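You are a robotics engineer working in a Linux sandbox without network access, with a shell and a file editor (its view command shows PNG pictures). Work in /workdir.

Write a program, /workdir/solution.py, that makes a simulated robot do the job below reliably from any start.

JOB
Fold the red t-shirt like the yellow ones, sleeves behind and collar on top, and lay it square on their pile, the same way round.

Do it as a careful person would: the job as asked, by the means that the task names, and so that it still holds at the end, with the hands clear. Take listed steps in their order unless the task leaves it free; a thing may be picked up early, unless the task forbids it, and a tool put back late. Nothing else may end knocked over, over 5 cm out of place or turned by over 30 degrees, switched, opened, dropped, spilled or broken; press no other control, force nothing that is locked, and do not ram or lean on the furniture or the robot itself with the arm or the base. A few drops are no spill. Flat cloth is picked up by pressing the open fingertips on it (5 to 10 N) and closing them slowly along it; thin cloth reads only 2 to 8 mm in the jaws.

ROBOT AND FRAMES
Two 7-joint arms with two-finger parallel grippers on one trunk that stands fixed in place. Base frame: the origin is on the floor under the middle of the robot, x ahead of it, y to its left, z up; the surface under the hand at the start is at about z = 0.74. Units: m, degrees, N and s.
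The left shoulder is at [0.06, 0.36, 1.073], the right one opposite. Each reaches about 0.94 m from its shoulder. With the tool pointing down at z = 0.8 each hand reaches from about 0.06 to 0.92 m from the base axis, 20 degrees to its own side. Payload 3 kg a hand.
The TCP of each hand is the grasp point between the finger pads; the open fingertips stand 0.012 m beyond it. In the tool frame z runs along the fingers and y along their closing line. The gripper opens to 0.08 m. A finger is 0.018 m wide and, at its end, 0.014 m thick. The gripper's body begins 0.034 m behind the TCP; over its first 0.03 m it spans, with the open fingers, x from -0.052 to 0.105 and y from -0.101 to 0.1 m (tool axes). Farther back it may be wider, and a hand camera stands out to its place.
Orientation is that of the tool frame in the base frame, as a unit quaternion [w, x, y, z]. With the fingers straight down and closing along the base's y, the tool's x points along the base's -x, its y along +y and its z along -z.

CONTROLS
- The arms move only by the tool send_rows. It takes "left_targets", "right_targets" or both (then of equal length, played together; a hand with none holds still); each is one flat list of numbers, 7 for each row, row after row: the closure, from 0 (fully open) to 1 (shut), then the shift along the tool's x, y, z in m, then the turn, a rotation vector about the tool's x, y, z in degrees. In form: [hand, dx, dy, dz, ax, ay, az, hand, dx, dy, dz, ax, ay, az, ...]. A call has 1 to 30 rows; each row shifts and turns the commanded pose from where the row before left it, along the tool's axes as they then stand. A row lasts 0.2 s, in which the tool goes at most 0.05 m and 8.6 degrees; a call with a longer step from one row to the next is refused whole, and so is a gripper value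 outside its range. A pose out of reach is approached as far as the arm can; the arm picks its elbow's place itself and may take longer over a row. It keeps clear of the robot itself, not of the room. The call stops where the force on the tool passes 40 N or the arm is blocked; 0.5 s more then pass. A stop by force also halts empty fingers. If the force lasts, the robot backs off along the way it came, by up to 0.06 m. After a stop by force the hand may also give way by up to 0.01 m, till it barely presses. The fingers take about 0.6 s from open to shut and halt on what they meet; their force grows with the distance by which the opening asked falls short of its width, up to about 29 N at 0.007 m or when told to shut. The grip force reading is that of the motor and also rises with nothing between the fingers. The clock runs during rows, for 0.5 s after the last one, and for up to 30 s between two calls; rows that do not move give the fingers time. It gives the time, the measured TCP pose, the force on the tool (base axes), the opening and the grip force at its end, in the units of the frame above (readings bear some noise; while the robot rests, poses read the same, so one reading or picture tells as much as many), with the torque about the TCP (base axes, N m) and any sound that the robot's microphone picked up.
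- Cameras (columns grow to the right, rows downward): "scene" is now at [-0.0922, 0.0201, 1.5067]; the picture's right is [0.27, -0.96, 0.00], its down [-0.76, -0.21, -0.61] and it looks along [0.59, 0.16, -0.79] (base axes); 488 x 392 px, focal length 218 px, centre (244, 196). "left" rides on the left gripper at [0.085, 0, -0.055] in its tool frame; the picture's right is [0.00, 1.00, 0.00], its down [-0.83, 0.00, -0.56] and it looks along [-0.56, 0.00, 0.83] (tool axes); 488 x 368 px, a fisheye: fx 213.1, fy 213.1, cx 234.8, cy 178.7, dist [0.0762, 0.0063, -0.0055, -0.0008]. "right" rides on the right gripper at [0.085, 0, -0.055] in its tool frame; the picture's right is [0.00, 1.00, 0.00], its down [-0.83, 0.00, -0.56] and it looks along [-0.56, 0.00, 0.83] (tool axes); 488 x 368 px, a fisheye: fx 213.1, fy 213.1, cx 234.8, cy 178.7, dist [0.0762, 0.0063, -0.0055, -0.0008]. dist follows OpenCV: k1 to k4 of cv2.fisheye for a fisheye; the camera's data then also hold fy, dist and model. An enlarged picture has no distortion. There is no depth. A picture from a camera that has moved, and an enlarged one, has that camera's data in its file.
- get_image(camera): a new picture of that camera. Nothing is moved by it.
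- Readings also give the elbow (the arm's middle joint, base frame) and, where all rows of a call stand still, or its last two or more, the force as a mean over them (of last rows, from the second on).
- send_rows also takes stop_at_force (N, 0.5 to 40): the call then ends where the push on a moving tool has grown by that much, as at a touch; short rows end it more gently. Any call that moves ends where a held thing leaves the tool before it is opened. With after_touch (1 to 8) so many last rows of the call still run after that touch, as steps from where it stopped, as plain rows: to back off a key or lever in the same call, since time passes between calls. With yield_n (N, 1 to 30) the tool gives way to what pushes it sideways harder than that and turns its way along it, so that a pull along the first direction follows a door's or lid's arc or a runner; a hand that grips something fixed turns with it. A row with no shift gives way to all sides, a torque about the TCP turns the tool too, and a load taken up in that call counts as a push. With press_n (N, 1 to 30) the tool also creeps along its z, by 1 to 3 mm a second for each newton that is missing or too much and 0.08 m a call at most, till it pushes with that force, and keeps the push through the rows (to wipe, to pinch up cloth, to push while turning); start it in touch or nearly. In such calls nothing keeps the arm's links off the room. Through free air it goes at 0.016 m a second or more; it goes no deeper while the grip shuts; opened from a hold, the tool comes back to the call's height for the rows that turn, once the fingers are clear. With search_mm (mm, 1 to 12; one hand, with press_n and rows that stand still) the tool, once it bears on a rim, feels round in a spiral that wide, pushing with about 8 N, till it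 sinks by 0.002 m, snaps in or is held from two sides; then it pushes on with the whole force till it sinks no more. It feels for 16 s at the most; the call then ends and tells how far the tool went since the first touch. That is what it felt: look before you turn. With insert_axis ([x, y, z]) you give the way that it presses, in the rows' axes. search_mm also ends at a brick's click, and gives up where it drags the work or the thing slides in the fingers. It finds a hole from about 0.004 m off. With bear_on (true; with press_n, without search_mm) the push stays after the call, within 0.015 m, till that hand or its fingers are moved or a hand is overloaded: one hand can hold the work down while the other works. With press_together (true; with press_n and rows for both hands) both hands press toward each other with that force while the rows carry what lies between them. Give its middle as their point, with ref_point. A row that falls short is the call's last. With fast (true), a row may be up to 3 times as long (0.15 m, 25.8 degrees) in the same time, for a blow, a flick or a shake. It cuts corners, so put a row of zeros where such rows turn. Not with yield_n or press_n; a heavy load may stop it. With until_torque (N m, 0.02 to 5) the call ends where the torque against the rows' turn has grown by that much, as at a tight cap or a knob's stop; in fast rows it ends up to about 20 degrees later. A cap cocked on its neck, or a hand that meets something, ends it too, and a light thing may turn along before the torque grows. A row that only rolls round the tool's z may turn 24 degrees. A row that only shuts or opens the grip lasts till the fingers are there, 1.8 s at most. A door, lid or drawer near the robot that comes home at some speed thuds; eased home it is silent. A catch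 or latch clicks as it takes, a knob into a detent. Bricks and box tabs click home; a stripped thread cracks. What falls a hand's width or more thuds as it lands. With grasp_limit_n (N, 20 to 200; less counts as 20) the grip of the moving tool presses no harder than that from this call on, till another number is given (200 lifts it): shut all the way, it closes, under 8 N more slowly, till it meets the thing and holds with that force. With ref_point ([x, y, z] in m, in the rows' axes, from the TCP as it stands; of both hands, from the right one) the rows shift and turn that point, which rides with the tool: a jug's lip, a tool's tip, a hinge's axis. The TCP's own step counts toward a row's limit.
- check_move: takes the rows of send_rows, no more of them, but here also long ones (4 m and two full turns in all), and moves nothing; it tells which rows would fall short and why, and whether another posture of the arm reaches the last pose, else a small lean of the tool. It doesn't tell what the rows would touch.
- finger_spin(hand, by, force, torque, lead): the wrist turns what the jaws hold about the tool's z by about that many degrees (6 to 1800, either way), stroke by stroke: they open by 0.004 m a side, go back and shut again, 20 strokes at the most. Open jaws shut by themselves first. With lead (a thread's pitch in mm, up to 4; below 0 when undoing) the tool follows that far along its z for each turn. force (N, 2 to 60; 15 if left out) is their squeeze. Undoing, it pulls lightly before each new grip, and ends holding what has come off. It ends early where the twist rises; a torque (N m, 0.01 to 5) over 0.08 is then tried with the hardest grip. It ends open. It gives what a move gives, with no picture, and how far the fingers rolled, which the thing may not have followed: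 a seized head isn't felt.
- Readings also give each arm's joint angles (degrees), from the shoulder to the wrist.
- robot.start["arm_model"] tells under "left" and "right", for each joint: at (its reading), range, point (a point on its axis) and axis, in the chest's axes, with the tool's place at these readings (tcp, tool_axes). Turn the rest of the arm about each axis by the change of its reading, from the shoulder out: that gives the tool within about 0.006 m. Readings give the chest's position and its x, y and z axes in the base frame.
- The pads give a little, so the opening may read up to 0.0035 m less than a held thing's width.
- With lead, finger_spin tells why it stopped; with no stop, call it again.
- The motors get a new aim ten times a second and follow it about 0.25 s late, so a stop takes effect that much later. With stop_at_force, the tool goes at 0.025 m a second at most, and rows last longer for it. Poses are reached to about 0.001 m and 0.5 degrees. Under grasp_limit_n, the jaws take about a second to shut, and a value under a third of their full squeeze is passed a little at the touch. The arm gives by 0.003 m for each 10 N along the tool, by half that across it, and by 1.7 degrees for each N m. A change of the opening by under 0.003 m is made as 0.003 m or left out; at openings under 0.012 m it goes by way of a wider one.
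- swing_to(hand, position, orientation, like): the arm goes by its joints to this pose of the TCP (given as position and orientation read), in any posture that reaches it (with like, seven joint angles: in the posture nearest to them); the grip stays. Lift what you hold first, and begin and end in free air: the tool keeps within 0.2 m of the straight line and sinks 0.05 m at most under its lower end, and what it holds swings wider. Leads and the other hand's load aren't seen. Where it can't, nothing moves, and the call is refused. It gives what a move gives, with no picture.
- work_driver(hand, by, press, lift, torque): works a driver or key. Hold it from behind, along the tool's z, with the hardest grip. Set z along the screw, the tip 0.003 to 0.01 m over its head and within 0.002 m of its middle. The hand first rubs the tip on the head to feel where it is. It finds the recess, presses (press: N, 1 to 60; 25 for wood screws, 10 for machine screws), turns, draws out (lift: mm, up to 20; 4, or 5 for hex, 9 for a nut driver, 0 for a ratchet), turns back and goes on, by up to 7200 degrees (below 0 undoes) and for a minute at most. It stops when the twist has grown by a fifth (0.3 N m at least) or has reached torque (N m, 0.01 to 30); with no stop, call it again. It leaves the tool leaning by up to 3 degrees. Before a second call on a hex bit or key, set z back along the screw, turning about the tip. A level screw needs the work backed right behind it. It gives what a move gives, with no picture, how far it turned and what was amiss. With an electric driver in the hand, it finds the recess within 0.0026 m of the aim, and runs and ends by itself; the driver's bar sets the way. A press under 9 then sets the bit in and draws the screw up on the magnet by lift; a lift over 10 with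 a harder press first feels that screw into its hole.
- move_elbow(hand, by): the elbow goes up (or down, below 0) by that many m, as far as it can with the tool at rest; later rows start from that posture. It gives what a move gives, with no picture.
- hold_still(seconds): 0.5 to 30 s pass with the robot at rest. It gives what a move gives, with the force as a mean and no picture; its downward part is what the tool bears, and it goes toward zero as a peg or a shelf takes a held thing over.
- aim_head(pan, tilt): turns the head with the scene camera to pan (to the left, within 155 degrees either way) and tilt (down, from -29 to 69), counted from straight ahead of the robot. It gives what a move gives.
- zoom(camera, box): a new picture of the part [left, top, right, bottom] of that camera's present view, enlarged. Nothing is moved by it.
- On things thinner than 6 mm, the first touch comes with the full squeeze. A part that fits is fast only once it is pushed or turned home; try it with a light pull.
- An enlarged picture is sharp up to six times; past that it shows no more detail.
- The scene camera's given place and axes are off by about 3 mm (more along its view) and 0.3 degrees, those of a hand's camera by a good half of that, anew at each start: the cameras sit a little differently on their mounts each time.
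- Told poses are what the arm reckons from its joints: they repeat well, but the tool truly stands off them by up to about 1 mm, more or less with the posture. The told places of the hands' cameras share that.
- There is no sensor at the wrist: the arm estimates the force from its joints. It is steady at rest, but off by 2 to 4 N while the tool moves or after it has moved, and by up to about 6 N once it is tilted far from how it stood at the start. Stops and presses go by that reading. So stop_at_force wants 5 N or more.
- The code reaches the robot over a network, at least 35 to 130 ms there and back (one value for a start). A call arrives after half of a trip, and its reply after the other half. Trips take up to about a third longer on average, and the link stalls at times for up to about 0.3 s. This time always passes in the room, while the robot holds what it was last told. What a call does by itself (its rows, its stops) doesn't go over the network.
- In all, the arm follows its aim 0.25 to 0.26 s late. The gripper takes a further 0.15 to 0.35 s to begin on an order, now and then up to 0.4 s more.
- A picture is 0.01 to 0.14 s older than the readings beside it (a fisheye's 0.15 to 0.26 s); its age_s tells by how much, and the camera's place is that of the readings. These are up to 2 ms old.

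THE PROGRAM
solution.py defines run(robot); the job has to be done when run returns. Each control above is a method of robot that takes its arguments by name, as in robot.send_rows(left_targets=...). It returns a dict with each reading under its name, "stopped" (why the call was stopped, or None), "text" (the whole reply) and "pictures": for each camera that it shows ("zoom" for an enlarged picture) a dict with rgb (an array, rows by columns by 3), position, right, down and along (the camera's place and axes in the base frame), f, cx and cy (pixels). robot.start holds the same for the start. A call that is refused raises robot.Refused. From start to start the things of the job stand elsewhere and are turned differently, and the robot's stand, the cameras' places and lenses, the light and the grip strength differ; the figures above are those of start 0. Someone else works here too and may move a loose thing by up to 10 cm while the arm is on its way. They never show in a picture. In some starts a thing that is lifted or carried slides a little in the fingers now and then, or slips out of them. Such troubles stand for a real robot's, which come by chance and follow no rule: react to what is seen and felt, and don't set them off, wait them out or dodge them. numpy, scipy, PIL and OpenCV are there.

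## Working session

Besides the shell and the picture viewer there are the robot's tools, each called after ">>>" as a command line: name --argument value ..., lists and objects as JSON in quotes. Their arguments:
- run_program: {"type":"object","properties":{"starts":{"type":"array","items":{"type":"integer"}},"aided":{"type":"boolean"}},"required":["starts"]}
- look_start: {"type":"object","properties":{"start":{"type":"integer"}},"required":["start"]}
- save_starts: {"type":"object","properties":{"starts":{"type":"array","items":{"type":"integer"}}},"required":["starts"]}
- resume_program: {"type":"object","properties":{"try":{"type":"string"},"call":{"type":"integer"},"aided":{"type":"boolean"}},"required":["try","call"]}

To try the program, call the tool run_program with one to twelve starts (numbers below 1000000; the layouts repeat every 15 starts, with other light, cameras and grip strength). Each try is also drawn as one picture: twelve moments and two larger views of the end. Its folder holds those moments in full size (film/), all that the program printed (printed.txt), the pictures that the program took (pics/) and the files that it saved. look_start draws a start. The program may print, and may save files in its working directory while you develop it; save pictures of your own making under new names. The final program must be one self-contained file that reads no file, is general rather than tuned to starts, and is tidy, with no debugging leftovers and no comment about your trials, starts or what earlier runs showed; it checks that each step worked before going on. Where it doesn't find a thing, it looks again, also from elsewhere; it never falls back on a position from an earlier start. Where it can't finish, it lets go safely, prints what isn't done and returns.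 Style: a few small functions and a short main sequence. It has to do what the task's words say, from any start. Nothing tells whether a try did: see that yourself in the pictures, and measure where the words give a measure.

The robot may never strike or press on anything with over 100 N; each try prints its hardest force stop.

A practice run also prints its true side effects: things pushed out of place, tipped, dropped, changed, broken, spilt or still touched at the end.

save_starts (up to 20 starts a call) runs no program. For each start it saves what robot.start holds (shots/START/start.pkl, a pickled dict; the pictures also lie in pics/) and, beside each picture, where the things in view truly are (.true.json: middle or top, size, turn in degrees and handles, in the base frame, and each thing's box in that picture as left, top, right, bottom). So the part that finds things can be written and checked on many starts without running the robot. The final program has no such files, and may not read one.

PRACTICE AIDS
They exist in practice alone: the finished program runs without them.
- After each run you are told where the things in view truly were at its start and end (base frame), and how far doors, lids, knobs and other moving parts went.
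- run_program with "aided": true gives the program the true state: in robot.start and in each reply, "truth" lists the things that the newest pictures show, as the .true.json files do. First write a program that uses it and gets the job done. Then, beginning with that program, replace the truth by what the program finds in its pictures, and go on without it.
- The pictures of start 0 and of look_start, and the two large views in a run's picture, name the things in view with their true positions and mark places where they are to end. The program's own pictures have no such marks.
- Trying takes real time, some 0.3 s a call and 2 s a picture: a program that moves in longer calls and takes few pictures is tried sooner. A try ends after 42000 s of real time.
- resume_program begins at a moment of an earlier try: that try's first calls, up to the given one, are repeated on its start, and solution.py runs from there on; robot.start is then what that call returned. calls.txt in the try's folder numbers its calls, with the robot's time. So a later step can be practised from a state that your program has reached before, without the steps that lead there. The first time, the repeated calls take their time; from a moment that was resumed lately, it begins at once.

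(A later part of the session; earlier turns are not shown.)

View /tmp/s.png

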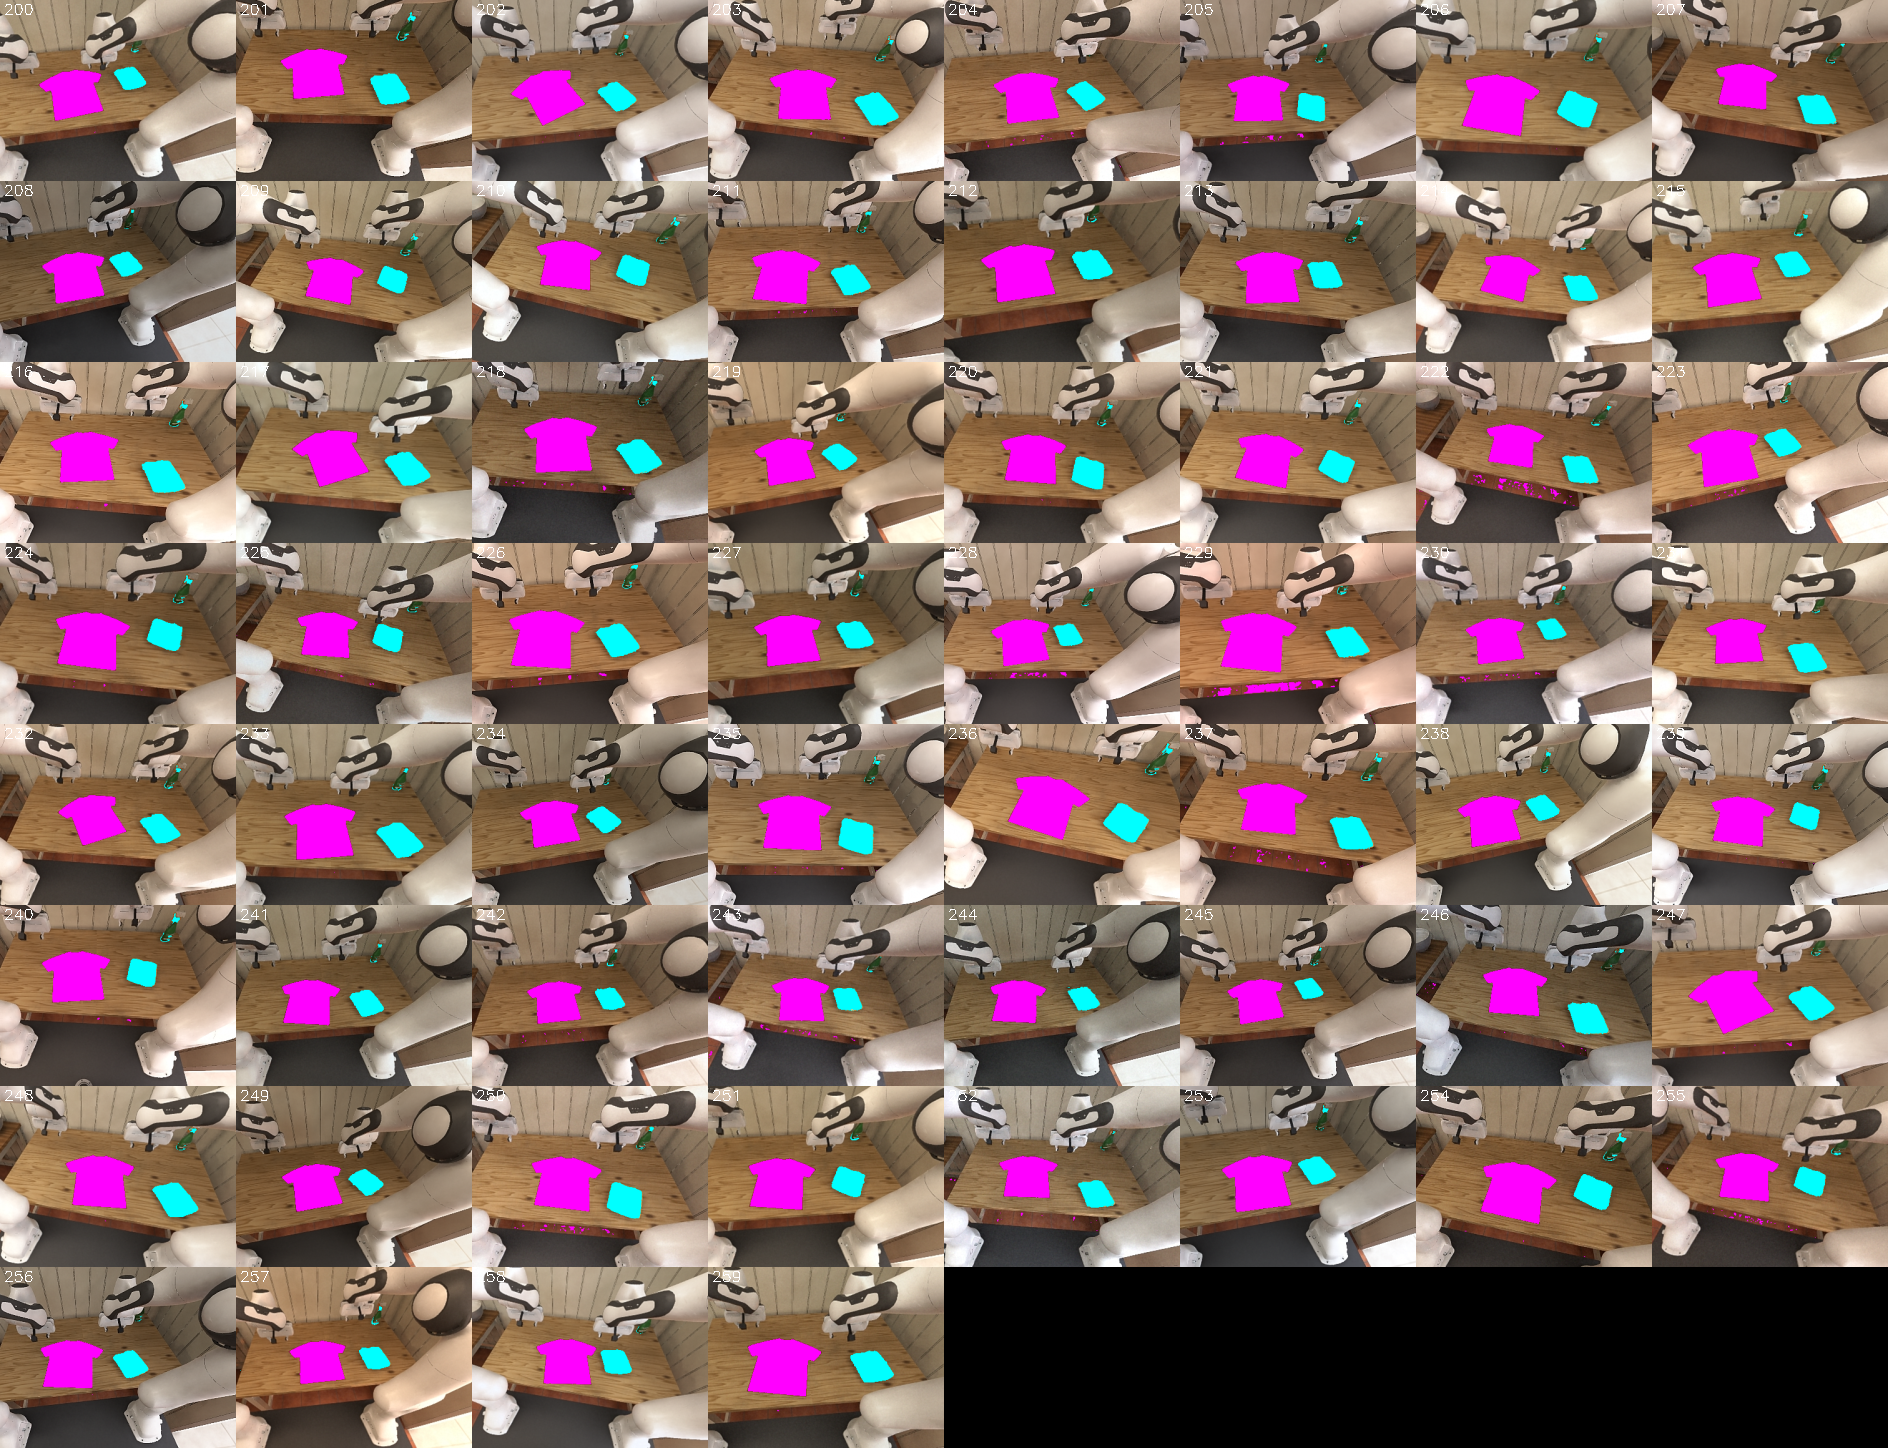

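```bash
cd /workdir && cat dev/main.py && cat dev/log.py dev/v7.py
```

```text
"""Fold the red t-shirt like the yellow ones and lay it square on their pile.

The shirt lies on its front. Both hands fold its sides in and its collar over onto its hem.
The right hand then turns the bundle round on the table and tows it by a corner up onto the pile.
Places are (x, y) in the base frame, heights count from the table, angles are in degrees.
"""
from collections import namedtuple
from contextlib import suppress

import cv2
import numpy as np
from scipy.spatial.transform import Rotation

TABLE = 0.74
SHOULDER = {"left": np.array([0.06, 0.36]), "right": np.array([0.06, -0.36])}
SIDE = {"left": 1, "right": -1}
REACH = (0.36, 0.76)  # easy distances of an upright hand from its shoulder, seen from above
WRIST = 0.21          # from the TCP to the wrist
FINGERTIP = 0.012     # from the TCP to the fingertips
OPEN = 0.08
UPRIGHT = np.zeros(2)

# lean points to where the wrist leans, and is as long as the angle by which it does.
Pose = namedtuple("Pose", "xy height yaw lean opening")
# A hand's hold on an edge: out points away from the cloth, along the fingers' closing line.
Grip = namedtuple("Grip", "edge out yaw lean")
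# The outer finger starts so far inside the edge, and travels so far toward the inner one.
Pinch = namedtuple("Pinch", "inside gather thickness force")

FLAT_PINCH = Pinch(0.006, 0.033, 0.003, 7)
SHOULDER_PINCH = Pinch(0.005, 0.034, 0.005, 7)
BUNDLE_PINCH = Pinch(-0.006, 0.05, 0.008, 9)
SH = dict(inset=0.02, dip=5, lean=5, end=0.04, past=0.01, aside=-0.01)
OPT = dict(spin=10, bearing=-135, out=-115, carry=0.09, axle=0.04, over=(0.0, -0.004))


class NotDone(Exception):
    """The job cannot be finished."""


def unit(angle):
    return np.array([np.cos(np.radians(angle)), np.sin(np.radians(angle))])


def heading(vector):
    return np.degrees(np.arctan2(vector[1], vector[0]))


def wrap(angle, period=360):
    return (angle + period / 2) % period - period / 2


def turned(vector, angle):
    return np.linalg.norm(vector) * unit(heading(vector) + angle)


# ---------------------------------------------------------------- moving

def position(pose):
    return np.append(pose.xy, TABLE + pose.height)


def orientation(yaw, lean):
    tilt = Rotation.from_rotvec([-lean[1], lean[0], 0], degrees=True)
    return tilt * Rotation.from_euler("yz", [180, yaw], degrees=True)


def distance(a, b):
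    return np.linalg.norm(position(a) - position(b))


def row(a, b):
    """The row of send_rows that leads from one pose to the next."""
    back = orientation(a.yaw, a.lean).inv()
    turn = (back * orientation(b.yaw, b.lean)).as_rotvec(degrees=True)
    return [np.clip(1 - b.opening / OPEN, 0, 1), *back.apply(position(b) - position(a)), *turn]


def easy_lean(hand, places, toward, liked=0):
    """A lean along the given line that keeps the wrist at an easy distance from its shoulder at these places."""
    def strain(angle):
        spans = np.linalg.norm(places + WRIST * np.sin(np.radians(angle)) * unit(toward) - SHOULDER[hand], axis=-1)
        return np.max(abs(spans - np.clip(spans, *REACH))) + 6e-4 * abs(angle - liked)
    return min(range(-18, 26), key=strain) * unit(toward)


def spare_reach(hand, xy, direction):
    """How far a hand can go on from xy in this direction; below 0 if xy is out of its reach."""
    arm = xy - SHOULDER[hand]
    return np.sqrt(max(REACH[1] ** 2 - (arm @ unit(direction + 90)) ** 2, 0)) - arm @ unit(direction)


class Arms:
    """The two arms, moved through lists of poses."""

    def __init__(self, robot):
        self.robot, self.readings = robot, dict(robot.start)
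        self.aim = {hand: Pose(None, None, 0, UPRIGHT, OPEN) for hand in SIDE}

    def pose(self, hand):
        """The measured pose, with the opening last asked for."""
        x, y, z = self.readings[hand + "_position"]
        tool = Rotation.from_quat(np.roll(self.readings[hand + "_orientation"], -1))
        up = tool.apply([0, 0, -1])
        lean = np.degrees(np.arccos(min(up[2], 1))) * unit(heading(up))
        aim = self.aim[hand]
        yaw = aim.yaw - (orientation(aim.yaw, lean).inv() * tool).as_rotvec(degrees=True)[2]
        return Pose(np.array([x, y]), z - TABLE, yaw, lean, aim.opening)

    def holds(self, hand):
        return self.aim[hand].opening == 0 and self.readings[hand + "_width"] > 0.001

    def move(self, ways, step=0.045, **options):
        """Take each hand through its poses, in step with the other. False if cut short."""
        paths = {hand: [self.pose(hand)] for hand in ways}
        for goals in zip(*ways.values()):
            legs = [(path[-1], goal) for path, goal in zip(paths.values(), goals)]
            count = 1 + int(max(max(distance(a, b) / step, np.hypot(b.yaw - a.yaw, np.linalg.norm(b.lean - a.lean)) / 7.5)
                                for a, b in legs))
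            for path, (a, b) in zip(paths.values(), legs):
                path += [Pose(*((1 - t) * p + t * q for p, q in zip(a, b))) for t in np.linspace(0, 1, count + 1)[1:]]
        for first in range(0, len(path) - 1, 30):
            if not self.play({hand: path[first:first + 31] for hand, path in paths.items()}, options):
                return False
        return True

    def play(self, paths, options):
        targets = {hand + "_targets": [float(v) for a, b in zip(path, path[1:]) for v in row(a, b)]
                   for hand, path in paths.items()}
        self.readings.update(self.robot.send_rows(**targets, **options))
        self.aim.update({hand: path[-1] for hand, path in paths.items()})
        slack = 0.04 if "press_n" in options else 0.012
        return not self.readings["stopped"] and all(distance(self.pose(hand), self.aim[hand]) < slack for hand in paths)

    def swing(self, hand, pose):
        """Go to a pose by the joints, with the elbow up; the arm stays where it is if it finds no way."""
        quaternion = np.roll(orientation(pose.yaw, pose.lean).as_quat(), 1)
        with suppress(self.robot.Refused):
            self.readings.update(self.robot.swing_to(hand=hand, position=position(pose).tolist(),
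                                                     orientation=quaternion.tolist(), like=[0, 8, 0, 120, 0, 55, 0]))
            self.aim[hand] = pose

    def progress(self, ways):
        """The number of the pose in these ways at which the hands stand."""
        return int(np.argmin(np.sum([[distance(self.pose(hand), pose) for pose in way] for hand, way in ways.items()], 0)))


def let_go(arms, directions, opening=0.02, sweep=0.04):
    """Open a little, stroke the pinched pleat out in the given direction, and rise."""
    ways = {}
    for hand, direction in directions.items():
        here = arms.pose(hand)._replace(opening=opening)
        ways[hand] = [here._replace(xy=here.xy + share * sweep * unit(direction)) for share in (0, 0, 0.25, 0.5, 0.75, 1)]
        ways[hand].append(ways[hand][-1]._replace(height=here.height + 0.035))
    arms.move(ways)


def park(arms):
    """Take the hands clear of the cloth and out of the head camera's view, the farther one first."""
    for hand in sorted(SIDE, key=lambda hand: -arms.pose(hand).xy[0]):
        here = arms.pose(hand)
        home = Pose(np.array([0.62, SIDE[hand] * 0.32]), 0.27, 0, UPRIGHT, max(here.opening, 0.02))
        clear = here._replace(xy=here.xy + 0.25 * (home.xy - here.xy), height=max(here.height, 0.16))
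        if not arms.move({hand: [clear, home]}) or np.abs(arms.readings[hand + "_joint angles"])[[0, 2, 4]].max() > 60:
            arms.swing(hand, home)


# ---------------------------------------------------------------- seeing

def project(picture, xy, height):
    """The pixels at which these places show in a picture."""
    ray = np.concatenate([xy, np.full(xy.shape[:-1] + (1,), TABLE + height)], -1) - picture["position"]
    x, y, z = (ray @ picture[axis] for axis in ("right", "down", "along"))
    if "dist" in picture:
        radius = np.hypot(x, y) + 1e-12
        angle = np.arctan2(radius, z)
        scale = angle * np.polyval([*picture["dist"][::-1], 1], angle ** 2) / radius
    else:
        scale = 1 / np.maximum(z, 1e-6)
    return np.stack([picture["cx"] + picture["f"] * scale * x, picture["cy"] + picture["f"] * scale * y], -1)


def colour_mask(rgb, colour):
    r, g, b = cv2.split(cv2.GaussianBlur(rgb.astype(np.float32), (0, 0), 0.8) + 2)
    if colour == "red":
        return (r * b > 1.35 * g * g) & (g < 0.56 * r)
    return (r * b < 0.68 * g * g) & (b < 0.55 * g) & (g < r)


def plan_view(picture, colour, centre, half, height, cell=0.001):
    """Seen from above on a square grid: where the colour is, and what the picture covers."""
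    ticks = np.arange(-half, half + cell / 2, cell)
    pixels = project(picture, np.dstack(np.meshgrid(ticks, ticks)) + centre, height).astype(np.float32)
    seen = np.all((pixels > 1) & (pixels < np.array(picture["rgb"].shape[1::-1]) - 2), -1)
    if "dist" in picture:  # leave out the gripper and the lens's rim
        offset = (pixels - [picture["cx"], picture["cy"]]) / picture["f"]
        seen &= (offset[..., 1] < 0.22) & (np.linalg.norm(offset, axis=-1) < 1.05)
    mask = cv2.remap(colour_mask(picture["rgb"], colour).astype(np.float32), pixels, None, cv2.INTER_LINEAR)
    return (mask > 0.5) & seen, seen


def outline(picture, colour, centre, half, height, cell=0.001):
    """The outline of the largest patch of a colour, or None if none is as large as a garment."""
    mask = plan_view(picture, colour, centre, half, height, cell)[0].astype(np.uint8)
    mask = cv2.morphologyEx(mask, cv2.MORPH_OPEN, np.ones((3, 3), np.uint8))
    contours = cv2.findContours(mask, cv2.RETR_EXTERNAL, cv2.CHAIN_APPROX_NONE)[0]
    contours = [contour for contour in contours if cv2.contourArea(contour) * cell ** 2 > 0.012]
    return max(contours, key=cv2.contourArea)[:, 0] * cell + centre - half if contours else None


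def look(robot, camera, colour, height):
    """Find a colour in a camera's view, and trace its outline in an enlarged picture."""
    picture = robot.get_image(camera=camera)["pictures"][camera]
    points = outline(picture, colour, np.array([0.6, -0.1]), 0.75, height, 0.004)
    if points is None:
        return None
    pixels = project(picture, points, height)
    box = *np.maximum(pixels.min(0) - 12, 0), *np.minimum(pixels.max(0) + 12, picture["rgb"].shape[1::-1])
    enlarged = robot.zoom(camera=camera, box=[int(v) for v in box])["pictures"]["zoom"]
    return outline(enlarged, colour, (points.min(0) + points.max(0)) / 2, np.ptp(points, axis=0).max() / 2 + 0.04, height)


def find(arms, colour, height):
    """Look for a garment with the head camera, turning the head if it doesn't show."""
    for pan in (None, 0, -35, 35):
        if pan is not None:
            park(arms)
            arms.robot.aim_head(pan=pan, tilt=55)
        points = look(arms.robot, "scene", colour, height)
        if points is not None:
            return points
    raise NotDone(f"no {colour} t-shirt is in sight")


def look_down(arms, xy, colour, height):
    """Look at a garment with the right hand's camera, from as nearly above it as the arm reaches."""
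    for _ in range(3):
        spare = spare_reach("right", xy, 0)
        share = np.clip(spare / 0.14, 0, 1)
        view = Pose(xy + [min(spare, 0.08 * share - 0.03), 0], height + 0.24, 0, np.array([25 * share, 0]), OPEN)
        arms.move({"right": [view]})
        points = look(arms.robot, "right", colour, height)
        seen = find(arms, colour, height) if points is None else points
        middle = (seen.min(0) + seen.max(0)) / 2
        if points is not None and np.linalg.norm(middle - xy) < 0.04:
            return points
        xy = middle
    raise NotDone(f"the {colour} t-shirt can't be seen from above")


def hull(points):
    corners = cv2.convexHull(points.astype(np.float32))[:, 0].astype(float)
    return np.vstack([np.linspace(a, b, 1 + int(1000 * np.linalg.norm(b - a)), endpoint=False)
                      for a, b in zip(corners, np.roll(corners, -1, 0))])


class Shape:
    """A garment's outline in its own axes: u runs toward the collar and v to the left of that."""

    def __init__(self, points, about):
        edges = heading((np.roll(points, -12, 0) - np.roll(points, 12, 0)).T)
        yaw = max(range(90), key=lambda angle: np.exp(-(wrap(edges - angle, 90) / 4) ** 2).sum())
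        off = wrap(edges - yaw, 90)
        self.yaw = about + wrap(yaw + off[abs(off) < 8].mean() - about, 90)
        self.points, self.along, self.across = points, unit(self.yaw), unit(self.yaw + 90)
        self.u, self.v = points @ self.along, points @ self.across
        self.length, self.width = np.ptp(self.u), np.ptp(self.v)
        self.middle = self.xy(self.u.min() + self.length / 2, self.v.min() + self.width / 2)

    def xy(self, u, v):
        return u * self.along + v * self.across

    def top(self, v, within=0.004):
        """How far the outline reaches toward the collar at v."""
        return self.u[abs(self.v - v) < within].max(initial=self.u.min())

    def neck(self):
        """The v of the collar's middle, between its two tips."""
        tips = self.v[self.u > self.u.max() - 0.012]
        return (tips.min() + tips.max()) / 2

    def notch(self):
        """How deep the neck's notch is, if the collar is at the end that u points to."""
        v = self.middle @ self.across
        return min(self.top(v - 0.05, 0.02), self.top(v + 0.05, 0.02)) - self.top(v)

    def hem(self):
        """The middle of the end that u points away from."""
        end = self.v[self.u < self.u.min() + 0.04]
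        return self.xy(self.u.min(), (end.min() + end.max()) / 2)

    def rim(self, corner, reach, toward):
        """The point of the outline at this distance from a corner, on the given side of it."""
        ring = self.points[abs(np.linalg.norm(self.points - corner, axis=1) - reach) < 0.002]
        return ring[np.argmax(ring @ toward)]


def by_collar(points):
    """The shape of a garment whose collar shows in its outline."""
    return max((Shape(points, about) for about in (0, 90, 180, -90)), key=Shape.notch)


def edge_shift(picture, shape, xy, height, half, slack=0.025):
    """How far a hand's camera shows the cloth near xy to lie from its outline; None if it doesn't fit."""
    red, seen = plan_view(picture, "red", xy, half, height)
    ignored = cv2.dilate(plan_view(picture, "yellow", xy, half, height)[0].astype(np.uint8), np.ones((7, 7), np.uint8))
    votes = np.where(red, 1, -1) * (seen & (ignored == 0))
    expected = np.full(np.add(red.shape, round(2000 * slack)), -1, np.float32)
    cv2.fillPoly(expected, [np.round((shape.points - xy + half + slack) * 1000).astype(np.int32)], 1)
    fits = cv2.matchTemplate(expected, votes.astype(np.float32), cv2.TM_CCORR) / max(np.count_nonzero(votes), 1)
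    ticks = slack - np.arange(len(fits)) / 1000
    shifts = np.dstack(np.meshgrid(ticks, ticks)).reshape(-1, 2)
    best = np.argmax(fits.ravel() - 0.1 / half ** 2 * (shifts ** 2).sum(1))
< truncated lines 315-416 >
...          grips[hand] = Grip(edge, shirt.yaw + side * 90 + slant, shirt.yaw + slant, lean)
    return grips


def fold_flap(arms, shirt, side, line, grips):
    """Carry one side of the shirt over the fold line."""
    holds = pinch(arms, shirt, grips, FLAT_PINCH)
    if holds is None:
        return
    ways, strokes = {}, {}
    for hand, grip in grips.items():
        start, slant = arms.pose(hand), grip.yaw - shirt.yaw
        slack = 0.016 if SIDE[hand] == side else 0.007
        radius = max(side * (holds[hand] @ shirt.across - line) - slack, 0.005)
        ways[hand] = [Pose(start.xy + side * radius * (np.cos(t) - 1) * shirt.across,
                           0.017 + 0.019 * t / np.pi + 0.75 * radius * np.sin(t),
                           shirt.yaw + slant * np.cos(t), turned(grip.lean, slant * (np.cos(t) - 1)), 0)
                      for t in np.linspace(0, np.pi, 13)[1:]]
        strokes[hand] = shirt.yaw - side * 90 - slant
    if not arms.move(ways):  # what one hand has lost is folded in afterwards
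        done = arms.progress(ways)
        arms.move({hand: way[done:] for hand, way in ways.items()})
    let_go(arms, strokes)


def fold_sides(arms, width):
    """Fold the sides and sleeves onto the back till nothing sticks out; gives the strip's shape."""
    park(arms)
    shirt = by_collar(find(arms, "red", 0.003))
    if abs(wrap(shirt.yaw)) > 50:
        raise NotDone("the red t-shirt's collar doesn't point away from the robot")
    for _ in range(7):
        left_fold = np.median(shirt.v[shirt.v > shirt.neck() + width / 3])
        for side, line in ((1, shirt.neck() + width / 2), (-1, left_fold - width)):
            grips = loose_edges(shirt, side, line)
            if grips:
                break
        else:
            return shirt
        fold_flap(arms, shirt, side, line, grips)
        park(arms)
        shirt = Shape(find(arms, "red", 0.003), shirt.yaw)
    raise NotDone("the sides are not folded in")


def shoulder_grips(strip):
    upper = strip.v[strip.u > strip.u.max() - 0.06]
    grips = {}
    for hand, side in SIDE.items():
        v = (upper.min() + upper.max()) / 2 + side * max(np.ptp(upper) / 2 - SH["inset"], 0.067)
        lean = SH["dip"] * strip.along + SH["lean"] * side * strip.across
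        grips[hand] = Grip(strip.xy(strip.top(v), v), strip.yaw, strip.yaw - side * 90, lean)
    return grips


def arcs_to_hem(starts, offsets, hem, strip):
    """For each hand, the arc from its start to its place by the hem."""
    ways = {}
    for hand, start in starts.items():
        chord = hem + offsets[hand] - start.xy
        ways[hand] = [Pose(start.xy + chord * (1 - np.cos(t)) / 2,
                           start.height + (SH["end"] - start.height) * t / np.pi + 0.36 * np.linalg.norm(chord) * np.sin(t),
                           start.yaw, SH["lean"] * SIDE[hand] * strip.across - 14 * max(np.cos(t), 0) * strip.along, 0)
                      for t in np.linspace(0, np.pi, 19)]
    return ways


def fold_over(arms, strip):
    """Carry the shoulders over onto the hem; False, with the strip laid out again, if that fails."""
    grips = shoulder_grips(strip)
    spare = min(spare_reach(hand, grip.edge, strip.yaw) for hand, grip in grips.items())
    if spare < -0.042:
        slide(arms, [strip.hem() + u * strip.along for u in (0.03, 0.05 + spare)], 0.003, 0)
        return False
    holds = pinch(arms, strip, grips, SHOULDER_PINCH)
    if holds is None:
        return False
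    # The strip is first drawn away from the robot, so that the hands end in easy reach.
    draw = np.clip(min(0.4 - strip.hem()[0], spare + 0.095), 0, 0.15) * strip.along
    between = (grips["left"].edge + grips["right"].edge) / 2
    lifted = {hand: arms.pose(hand)._replace(height=0.028) for hand in SIDE}
    starts = {hand: pose._replace(xy=pose.xy + draw) for hand, pose in lifted.items()}
    offsets = {hand: pose.xy - between + strip.xy(2 * (between - holds[hand]) @ strip.along - SH["past"], SH["aside"])
               for hand, pose in lifted.items()}
    ways = arcs_to_hem(starts, offsets, strip.hem() + draw, strip)
    if arms.move({hand: [lifted[hand]] + way[:7] for hand, way in ways.items()}, step=0.035):
        points = look(arms.robot, "scene", "red", 0.003)
        hem = None if points is None else Shape(points, strip.yaw).hem()
        say("hem", hem, "expected", strip.hem() + draw, "draw", draw)
        if hem is not None and np.linalg.norm(hem - strip.hem() - draw) < 0.05:
            ways = arcs_to_hem(starts, offsets, hem, strip)
        if arms.move({hand: way[7:] for hand, way in ways.items()}, step=0.035) and all(map(arms.holds, SIDE)):
            let_go(arms, dict.fromkeys(SIDE, strip.yaw + 180), sweep=0.05)
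            return True
    done = arms.progress(ways)
    arms.move({hand: way[done:0:-1] + [way[0]] for hand, way in ways.items()}, step=0.035)
    let_go(arms, dict.fromkeys(SIDE, strip.yaw), sweep=0.02)
    return False


def fold_in_half(arms, strip, pile):
    """Fold the strip so that its collar lies on top; gives the bundle's shape."""
    for _ in range(5):
        folded = fold_over(arms, strip)
        park(arms)
        points = find(arms, "red", 0.008 if folded else 0.003)
        strip = Shape(points, strip.yaw)
        if strip.length < 1.5 * pile.length:
            break
    if not folded or abs(strip.length - pile.length) > 0.05 or abs(strip.width - pile.width) > 0.05:
        raise NotDone("the shirt is not folded to the pile's size")
    return Shape(hull(points), strip.yaw + 180)


# ---------------------------------------------------------------- stacking

def see_bundle(arms, xy, about):
    """The bundle's shape, with its collar at the end that points most nearly this way."""
    points = hull(look_down(arms, xy, "red", 0.012))
    return Shape(points, about)


def corner_grip(shape, lean=0):
    """The grip on the right end of a folded shirt's fold, and the point that it comes to hold."""
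    bearings = wrap(heading((shape.points - shape.middle).T) - shape.yaw - OPT["bearing"])
    edge, out = shape.points[np.argmin(abs(bearings))], shape.yaw + OPT["out"]
    return Grip(edge, out, out + 90, 5 * unit(out) + lean * unit(out + 90)), edge - 0.041 * unit(out)


def staging(pile):
    """The place and heading from which the bundle is towed: in line with the pile's diagonal, as far as reach allows."""
    line = heading(pile.middle - corner_grip(pile)[1])
    for swing in range(70):
        spot = pile.middle + 0.32 * unit(line + swing)
        if spare_reach("right", spot, 0) > -0.01:
            break
    return spot, pile.yaw + 2 * swing


def round_pile(start, end, pile):
    """Places from start to end that keep their distance from the pile."""
    a, b = start - pile.middle, end - pile.middle
    rays = np.linspace(a, b, 4)
    return [pile.middle + max(np.linalg.norm(ray), np.linalg.norm(b)) * unit(heading(ray)) for ray in rays]


def cart_track(bundle, pile, lead):
    """The middles and turns that bring the bundle onto the pile; it trails like a cart with an axle behind its middle."""
    last = lead + pile.yaw - bundle.yaw
    start, end = bundle.middle - OPT["axle"] * unit(lead), pile.middle + pile.xy(*OPT["over"]) - OPT["axle"] * unit(last)
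    span, t = 0.75 * np.linalg.norm(end - start), np.linspace(0, 1, 17)[:, None]
    bend = end - span / 3 * unit(last)
    curve = (1 - t) ** 2 * ((1 + 2 * t) * start + t * span * unit(lead)) + t ** 2 * ((3 - 2 * t) * bend - (1 - t) * span * unit(last))
    axle = np.vstack([curve, np.linspace(bend, end, 6)[1:]])
    headings = np.r_[lead, heading(np.gradient(axle, axis=0)[1:].T)]
    return [(xy + OPT["axle"] * unit(angle), wrap(angle - lead)) for xy, angle in zip(axle, headings)]


def tow(arms, bundle, pile, height):
    """Tow the bundle by its corner up onto the pile; False if it was lost on the way."""
    there, landing = corner_grip(pile)
    lean = easy_lean("right", np.array([landing, landing + 0.045 * unit(there.out)]), there.yaw) @ unit(there.yaw)
    grip, held = corner_grip(bundle, lean)
    floor = height * (cv2.pointPolygonTest(pile.points.astype(np.float32), tuple(held), False) > 0)
    holds = pinch(arms, bundle, {"right": grip}, BUNDLE_PINCH._replace(thickness=BUNDLE_PINCH.thickness + floor), view=0.12)
    if holds is None:
        return False
    start, lever = arms.pose("right"), holds["right"] - bundle.middle
    way, track = [], cart_track(bundle, pile, heading(lever))
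    for share, (middle, turn) in zip(np.linspace(0, 1, len(track)), track):
        xy = middle + turned(lever, turn) + (1 - share) * (start.xy - holds["right"])
        # Held high, the bundle doesn't drag the pile along; held higher, its sleeves would fall out.
        over_pile = np.interp(np.linalg.norm(track[-1][0] - middle), [0, 0.03, 0.08], [0.01, 0.05, OPT["carry"]])
        gone = np.linalg.norm(xy - start.xy)
        rise = min(0.02 + gone, 0.045 + 0.45 * gone, height - floor + over_pile)
        tilt = (1 - share) * start.lean + share * lean * unit(grip.yaw)
        way.append(Pose(xy, start.height + rise, start.yaw + turn, turned(tilt, turn), 0))
    arrived = arms.move({"right": way}, step=0.03) and arms.holds("right")
    let_go(arms, {"right": there.out}, 0.03, 0.045 if arrived else 0)
    return arrived


def put_on_pile(arms, bundle, pile, height):
    """Turn the bundle round beside the pile and tow it up; gives the pile's shape as last seen."""
    for _ in range(6):
        apart = np.linalg.norm(bundle.middle - pile.middle) > 0.26
        if apart:
            pile = see_pile(arms, pile.middle, height)
        spot, yaw = staging(pile)
        turn = wrap(yaw - bundle.yaw + 90) - 90
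        if apart and (abs(turn) > 20 or np.linalg.norm(spot - bundle.middle) > 0.06):
            about = bundle.yaw + slide(arms, round_pile(bundle.middle, spot, pile), 0.008, turn)
        elif tow(arms, bundle, pile, height):
            return pile
        else:
            about = bundle.yaw + wrap(pile.yaw - bundle.yaw) / 2
        bundle = see_bundle(arms, arms.pose("right").xy, about)
    raise NotDone("the folded shirt is not on the pile")


def check_square(arms, pile, height):
    bundle = Shape(hull(look_down(arms, pile.middle, "red", height + 0.008)), pile.yaw)
    if np.linalg.norm(pile.middle - bundle.middle) > 0.02 or abs(pile.yaw - bundle.yaw) > 8:
        raise NotDone("the folded shirt doesn't lie square on the pile")


def run(robot):
    arms = Arms(robot)
    try:
        pile, height = survey_pile(arms)
        strip = fold_sides(arms, pile.width - 0.005)
        bundle = fold_in_half(arms, strip, pile)
        pile = put_on_pile(arms, bundle, pile, height)
        check_square(arms, pile, height)
    except (NotDone, robot.Refused) as reason:
        print("Not done:", reason)
        let_go(arms, dict.fromkeys(SIDE, 0), sweep=0)
    park(arms)


# ---- development hooks
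import time as _time
np.set_printoptions(precision=4, suppress=True, linewidth=170)
_log = open('log.txt', 'a'); _T0 = _time.time()
def say(*a): print(*a, file=_log, flush=True)
def _state(arms, hands=SIDE):
    r = arms.readings
    return ' | '.join(f"{h[0].upper()} {np.round(r[h+'_position'], 3)} w={1000*r[h+'_width']:.1f} g={r[h+'_grip_force']:.0f} Fz={r[h+'_force'][2]} q={[int(v) for v in r[h+'_joint angles']]}" for h in hands)
def _shape(s): return f"mid={s.middle} yaw={s.yaw:.1f} L={s.length:.3f} W={s.width:.3f}"
def _wrap(name, after):
    f = globals()[name]
    def g(*a, **k):
        r = f(*a, **k); after(r, *a, **k); return r
    globals()[name] = g
_play = Arms.play
def _logged(self, paths, options):
    ok = _play(self, paths, options)
    say(f"  [{self.readings['time']} {_time.time()-_T0:.0f}s n={len(next(iter(paths.values())))-1} {'press' if 'press_n' in options else ''}]", _state(self, paths), '' if ok else f"FAILED {str(self.readings['stopped'])[:90]} {self.readings.get('text', '')[:300]!r} aim={[np.round(position(p[-1]), 3) for p in paths.values()]}")
    return ok
Arms.play = _logged
_wrap('edge_shift', lambda r, *a, **k: say('shift', r))
_wrap('pinch_once', lambda r, arms, shape, grips, how, view: (say('pinch', tuple(round(v, 3) for v in how), {h: (round(1000*arms.readings[h+'_width'], 1), round(arms.readings[h+'_grip_force']), np.round(g.lean).tolist()) for h, g in grips.items()}, '' if r else 'ABORTED'), [arms.robot.zoom(camera=h, box=[135, 130, 335, 290]) for h in grips if r and how.thickness > 0.004]))
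_wrap('survey_pile', lambda r, arms: say('pile', _shape(r[0]), 'notch', round(r[0].notch(), 3), 'height', round(r[1], 4)))
def _truth(arms, tag, camera='scene'):
    t = arms.robot.get_image(camera=camera).get('truth')
    for x in t or []:
        if 'shirt' in x['name']: say('true', tag, x['name'][:10], {k: v for k, v in x.items() if k in ('centre', 'yaw', 'corners', 'own_corners', 'top_z', 'neck', 'lies_open')})
_look_down = look_down
_wrap('fold_sides', lambda s, arms, w: (say('strip', _shape(s), 'widths', np.array([np.ptp(s.v[abs(s.u - s.u.min() - d) < 0.004]) for d in (0.02, 0.1, 0.2, 0.3, 0.39)]), 'neck off', round(s.neck() - s.middle @ s.across, 3)), _truth(arms, 'strip')))
_wrap('fold_flap', lambda r, arms, shirt, side, line, grips: say('flap', side, list(grips)))
_wrap('fold_over', lambda r, *a: say('fold_over', r))
_wrap('fold_in_half', lambda s, arms, *a: (say('bundle', _shape(s), 'from above', _shape(Shape(hull(_look_down(arms, s.middle, 'red', 0.012)), s.yaw))), _truth(arms, 'folded', 'right')))
_wrap('tow', lambda r, arms, b, p, h: say('towed', r, 'from', _shape(b), 'to', _shape(p)))
_wrap('slide', lambda r, arms, places, h, turn: say('slid', places[0], 'to', places[-1], round(turn, 1), 'made', round(r, 1)))
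_wrap('see_bundle', lambda s, arms, xy, about: (say('staged', _shape(s), 'about', round(about)), _truth(arms, 'staged', 'right')))
def _end(r, arms, xy, colour, h):
    if colour == 'red' and h > 0.03:
        say('on pile', _shape(Shape(hull(r), 0))); np.save('end.npy', r); _truth(arms, 'end', 'right')
_wrap('look_down', _end)
_wrap('park', lambda r, arms: None)
_swing = Arms.swing
def _swung(self, hand, pose):
    _swing(self, hand, pose); say('  swung', _state(self, [hand]))
Arms.swing = _swung
XS = [0.537, 0.494, 0.553, 0.502, 0.522, 0.526, 0.565, 0.547, 0.505, 0.536, 0.539, 0.506, 0.599, 0.479, 0.52]
_run = run
def run(robot):
    if 'truth' in robot.start:
        t = robot.start['truth']; n = int(np.argmin(np.abs(np.array(XS) - [x for x in t if 'red' in x['name']][0]['centre'][0])))
        say('layout', n, [(x['centre'], x['yaw'] + 90) for x in t if 'yellow' in x['name']])
        vary(n)
    _run(robot)
    robot.zoom(camera='scene', box=[300, 130, 470, 290])
def vary(n):
    global SHOULDER_PINCH
    S = [(0.006, 0.034, 0.005, 7), (0.004, 0.044, 0.005, 8), (0.0, 0.04, 0.005, 10), (0.010, 0.044, 0.005, 10)]
    s = {0: 0, 14: 1, 11: 2, 10: 3, 2: 0, 4: 1, 9: 2, 5: 3, 7: 1, 3: 2, 12: 3}.get(n, 0)
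    SHOULDER_PINCH = Pinch(*S[s])
    say('variant', s, SHOULDER_PINCH, SH, OPT)
```

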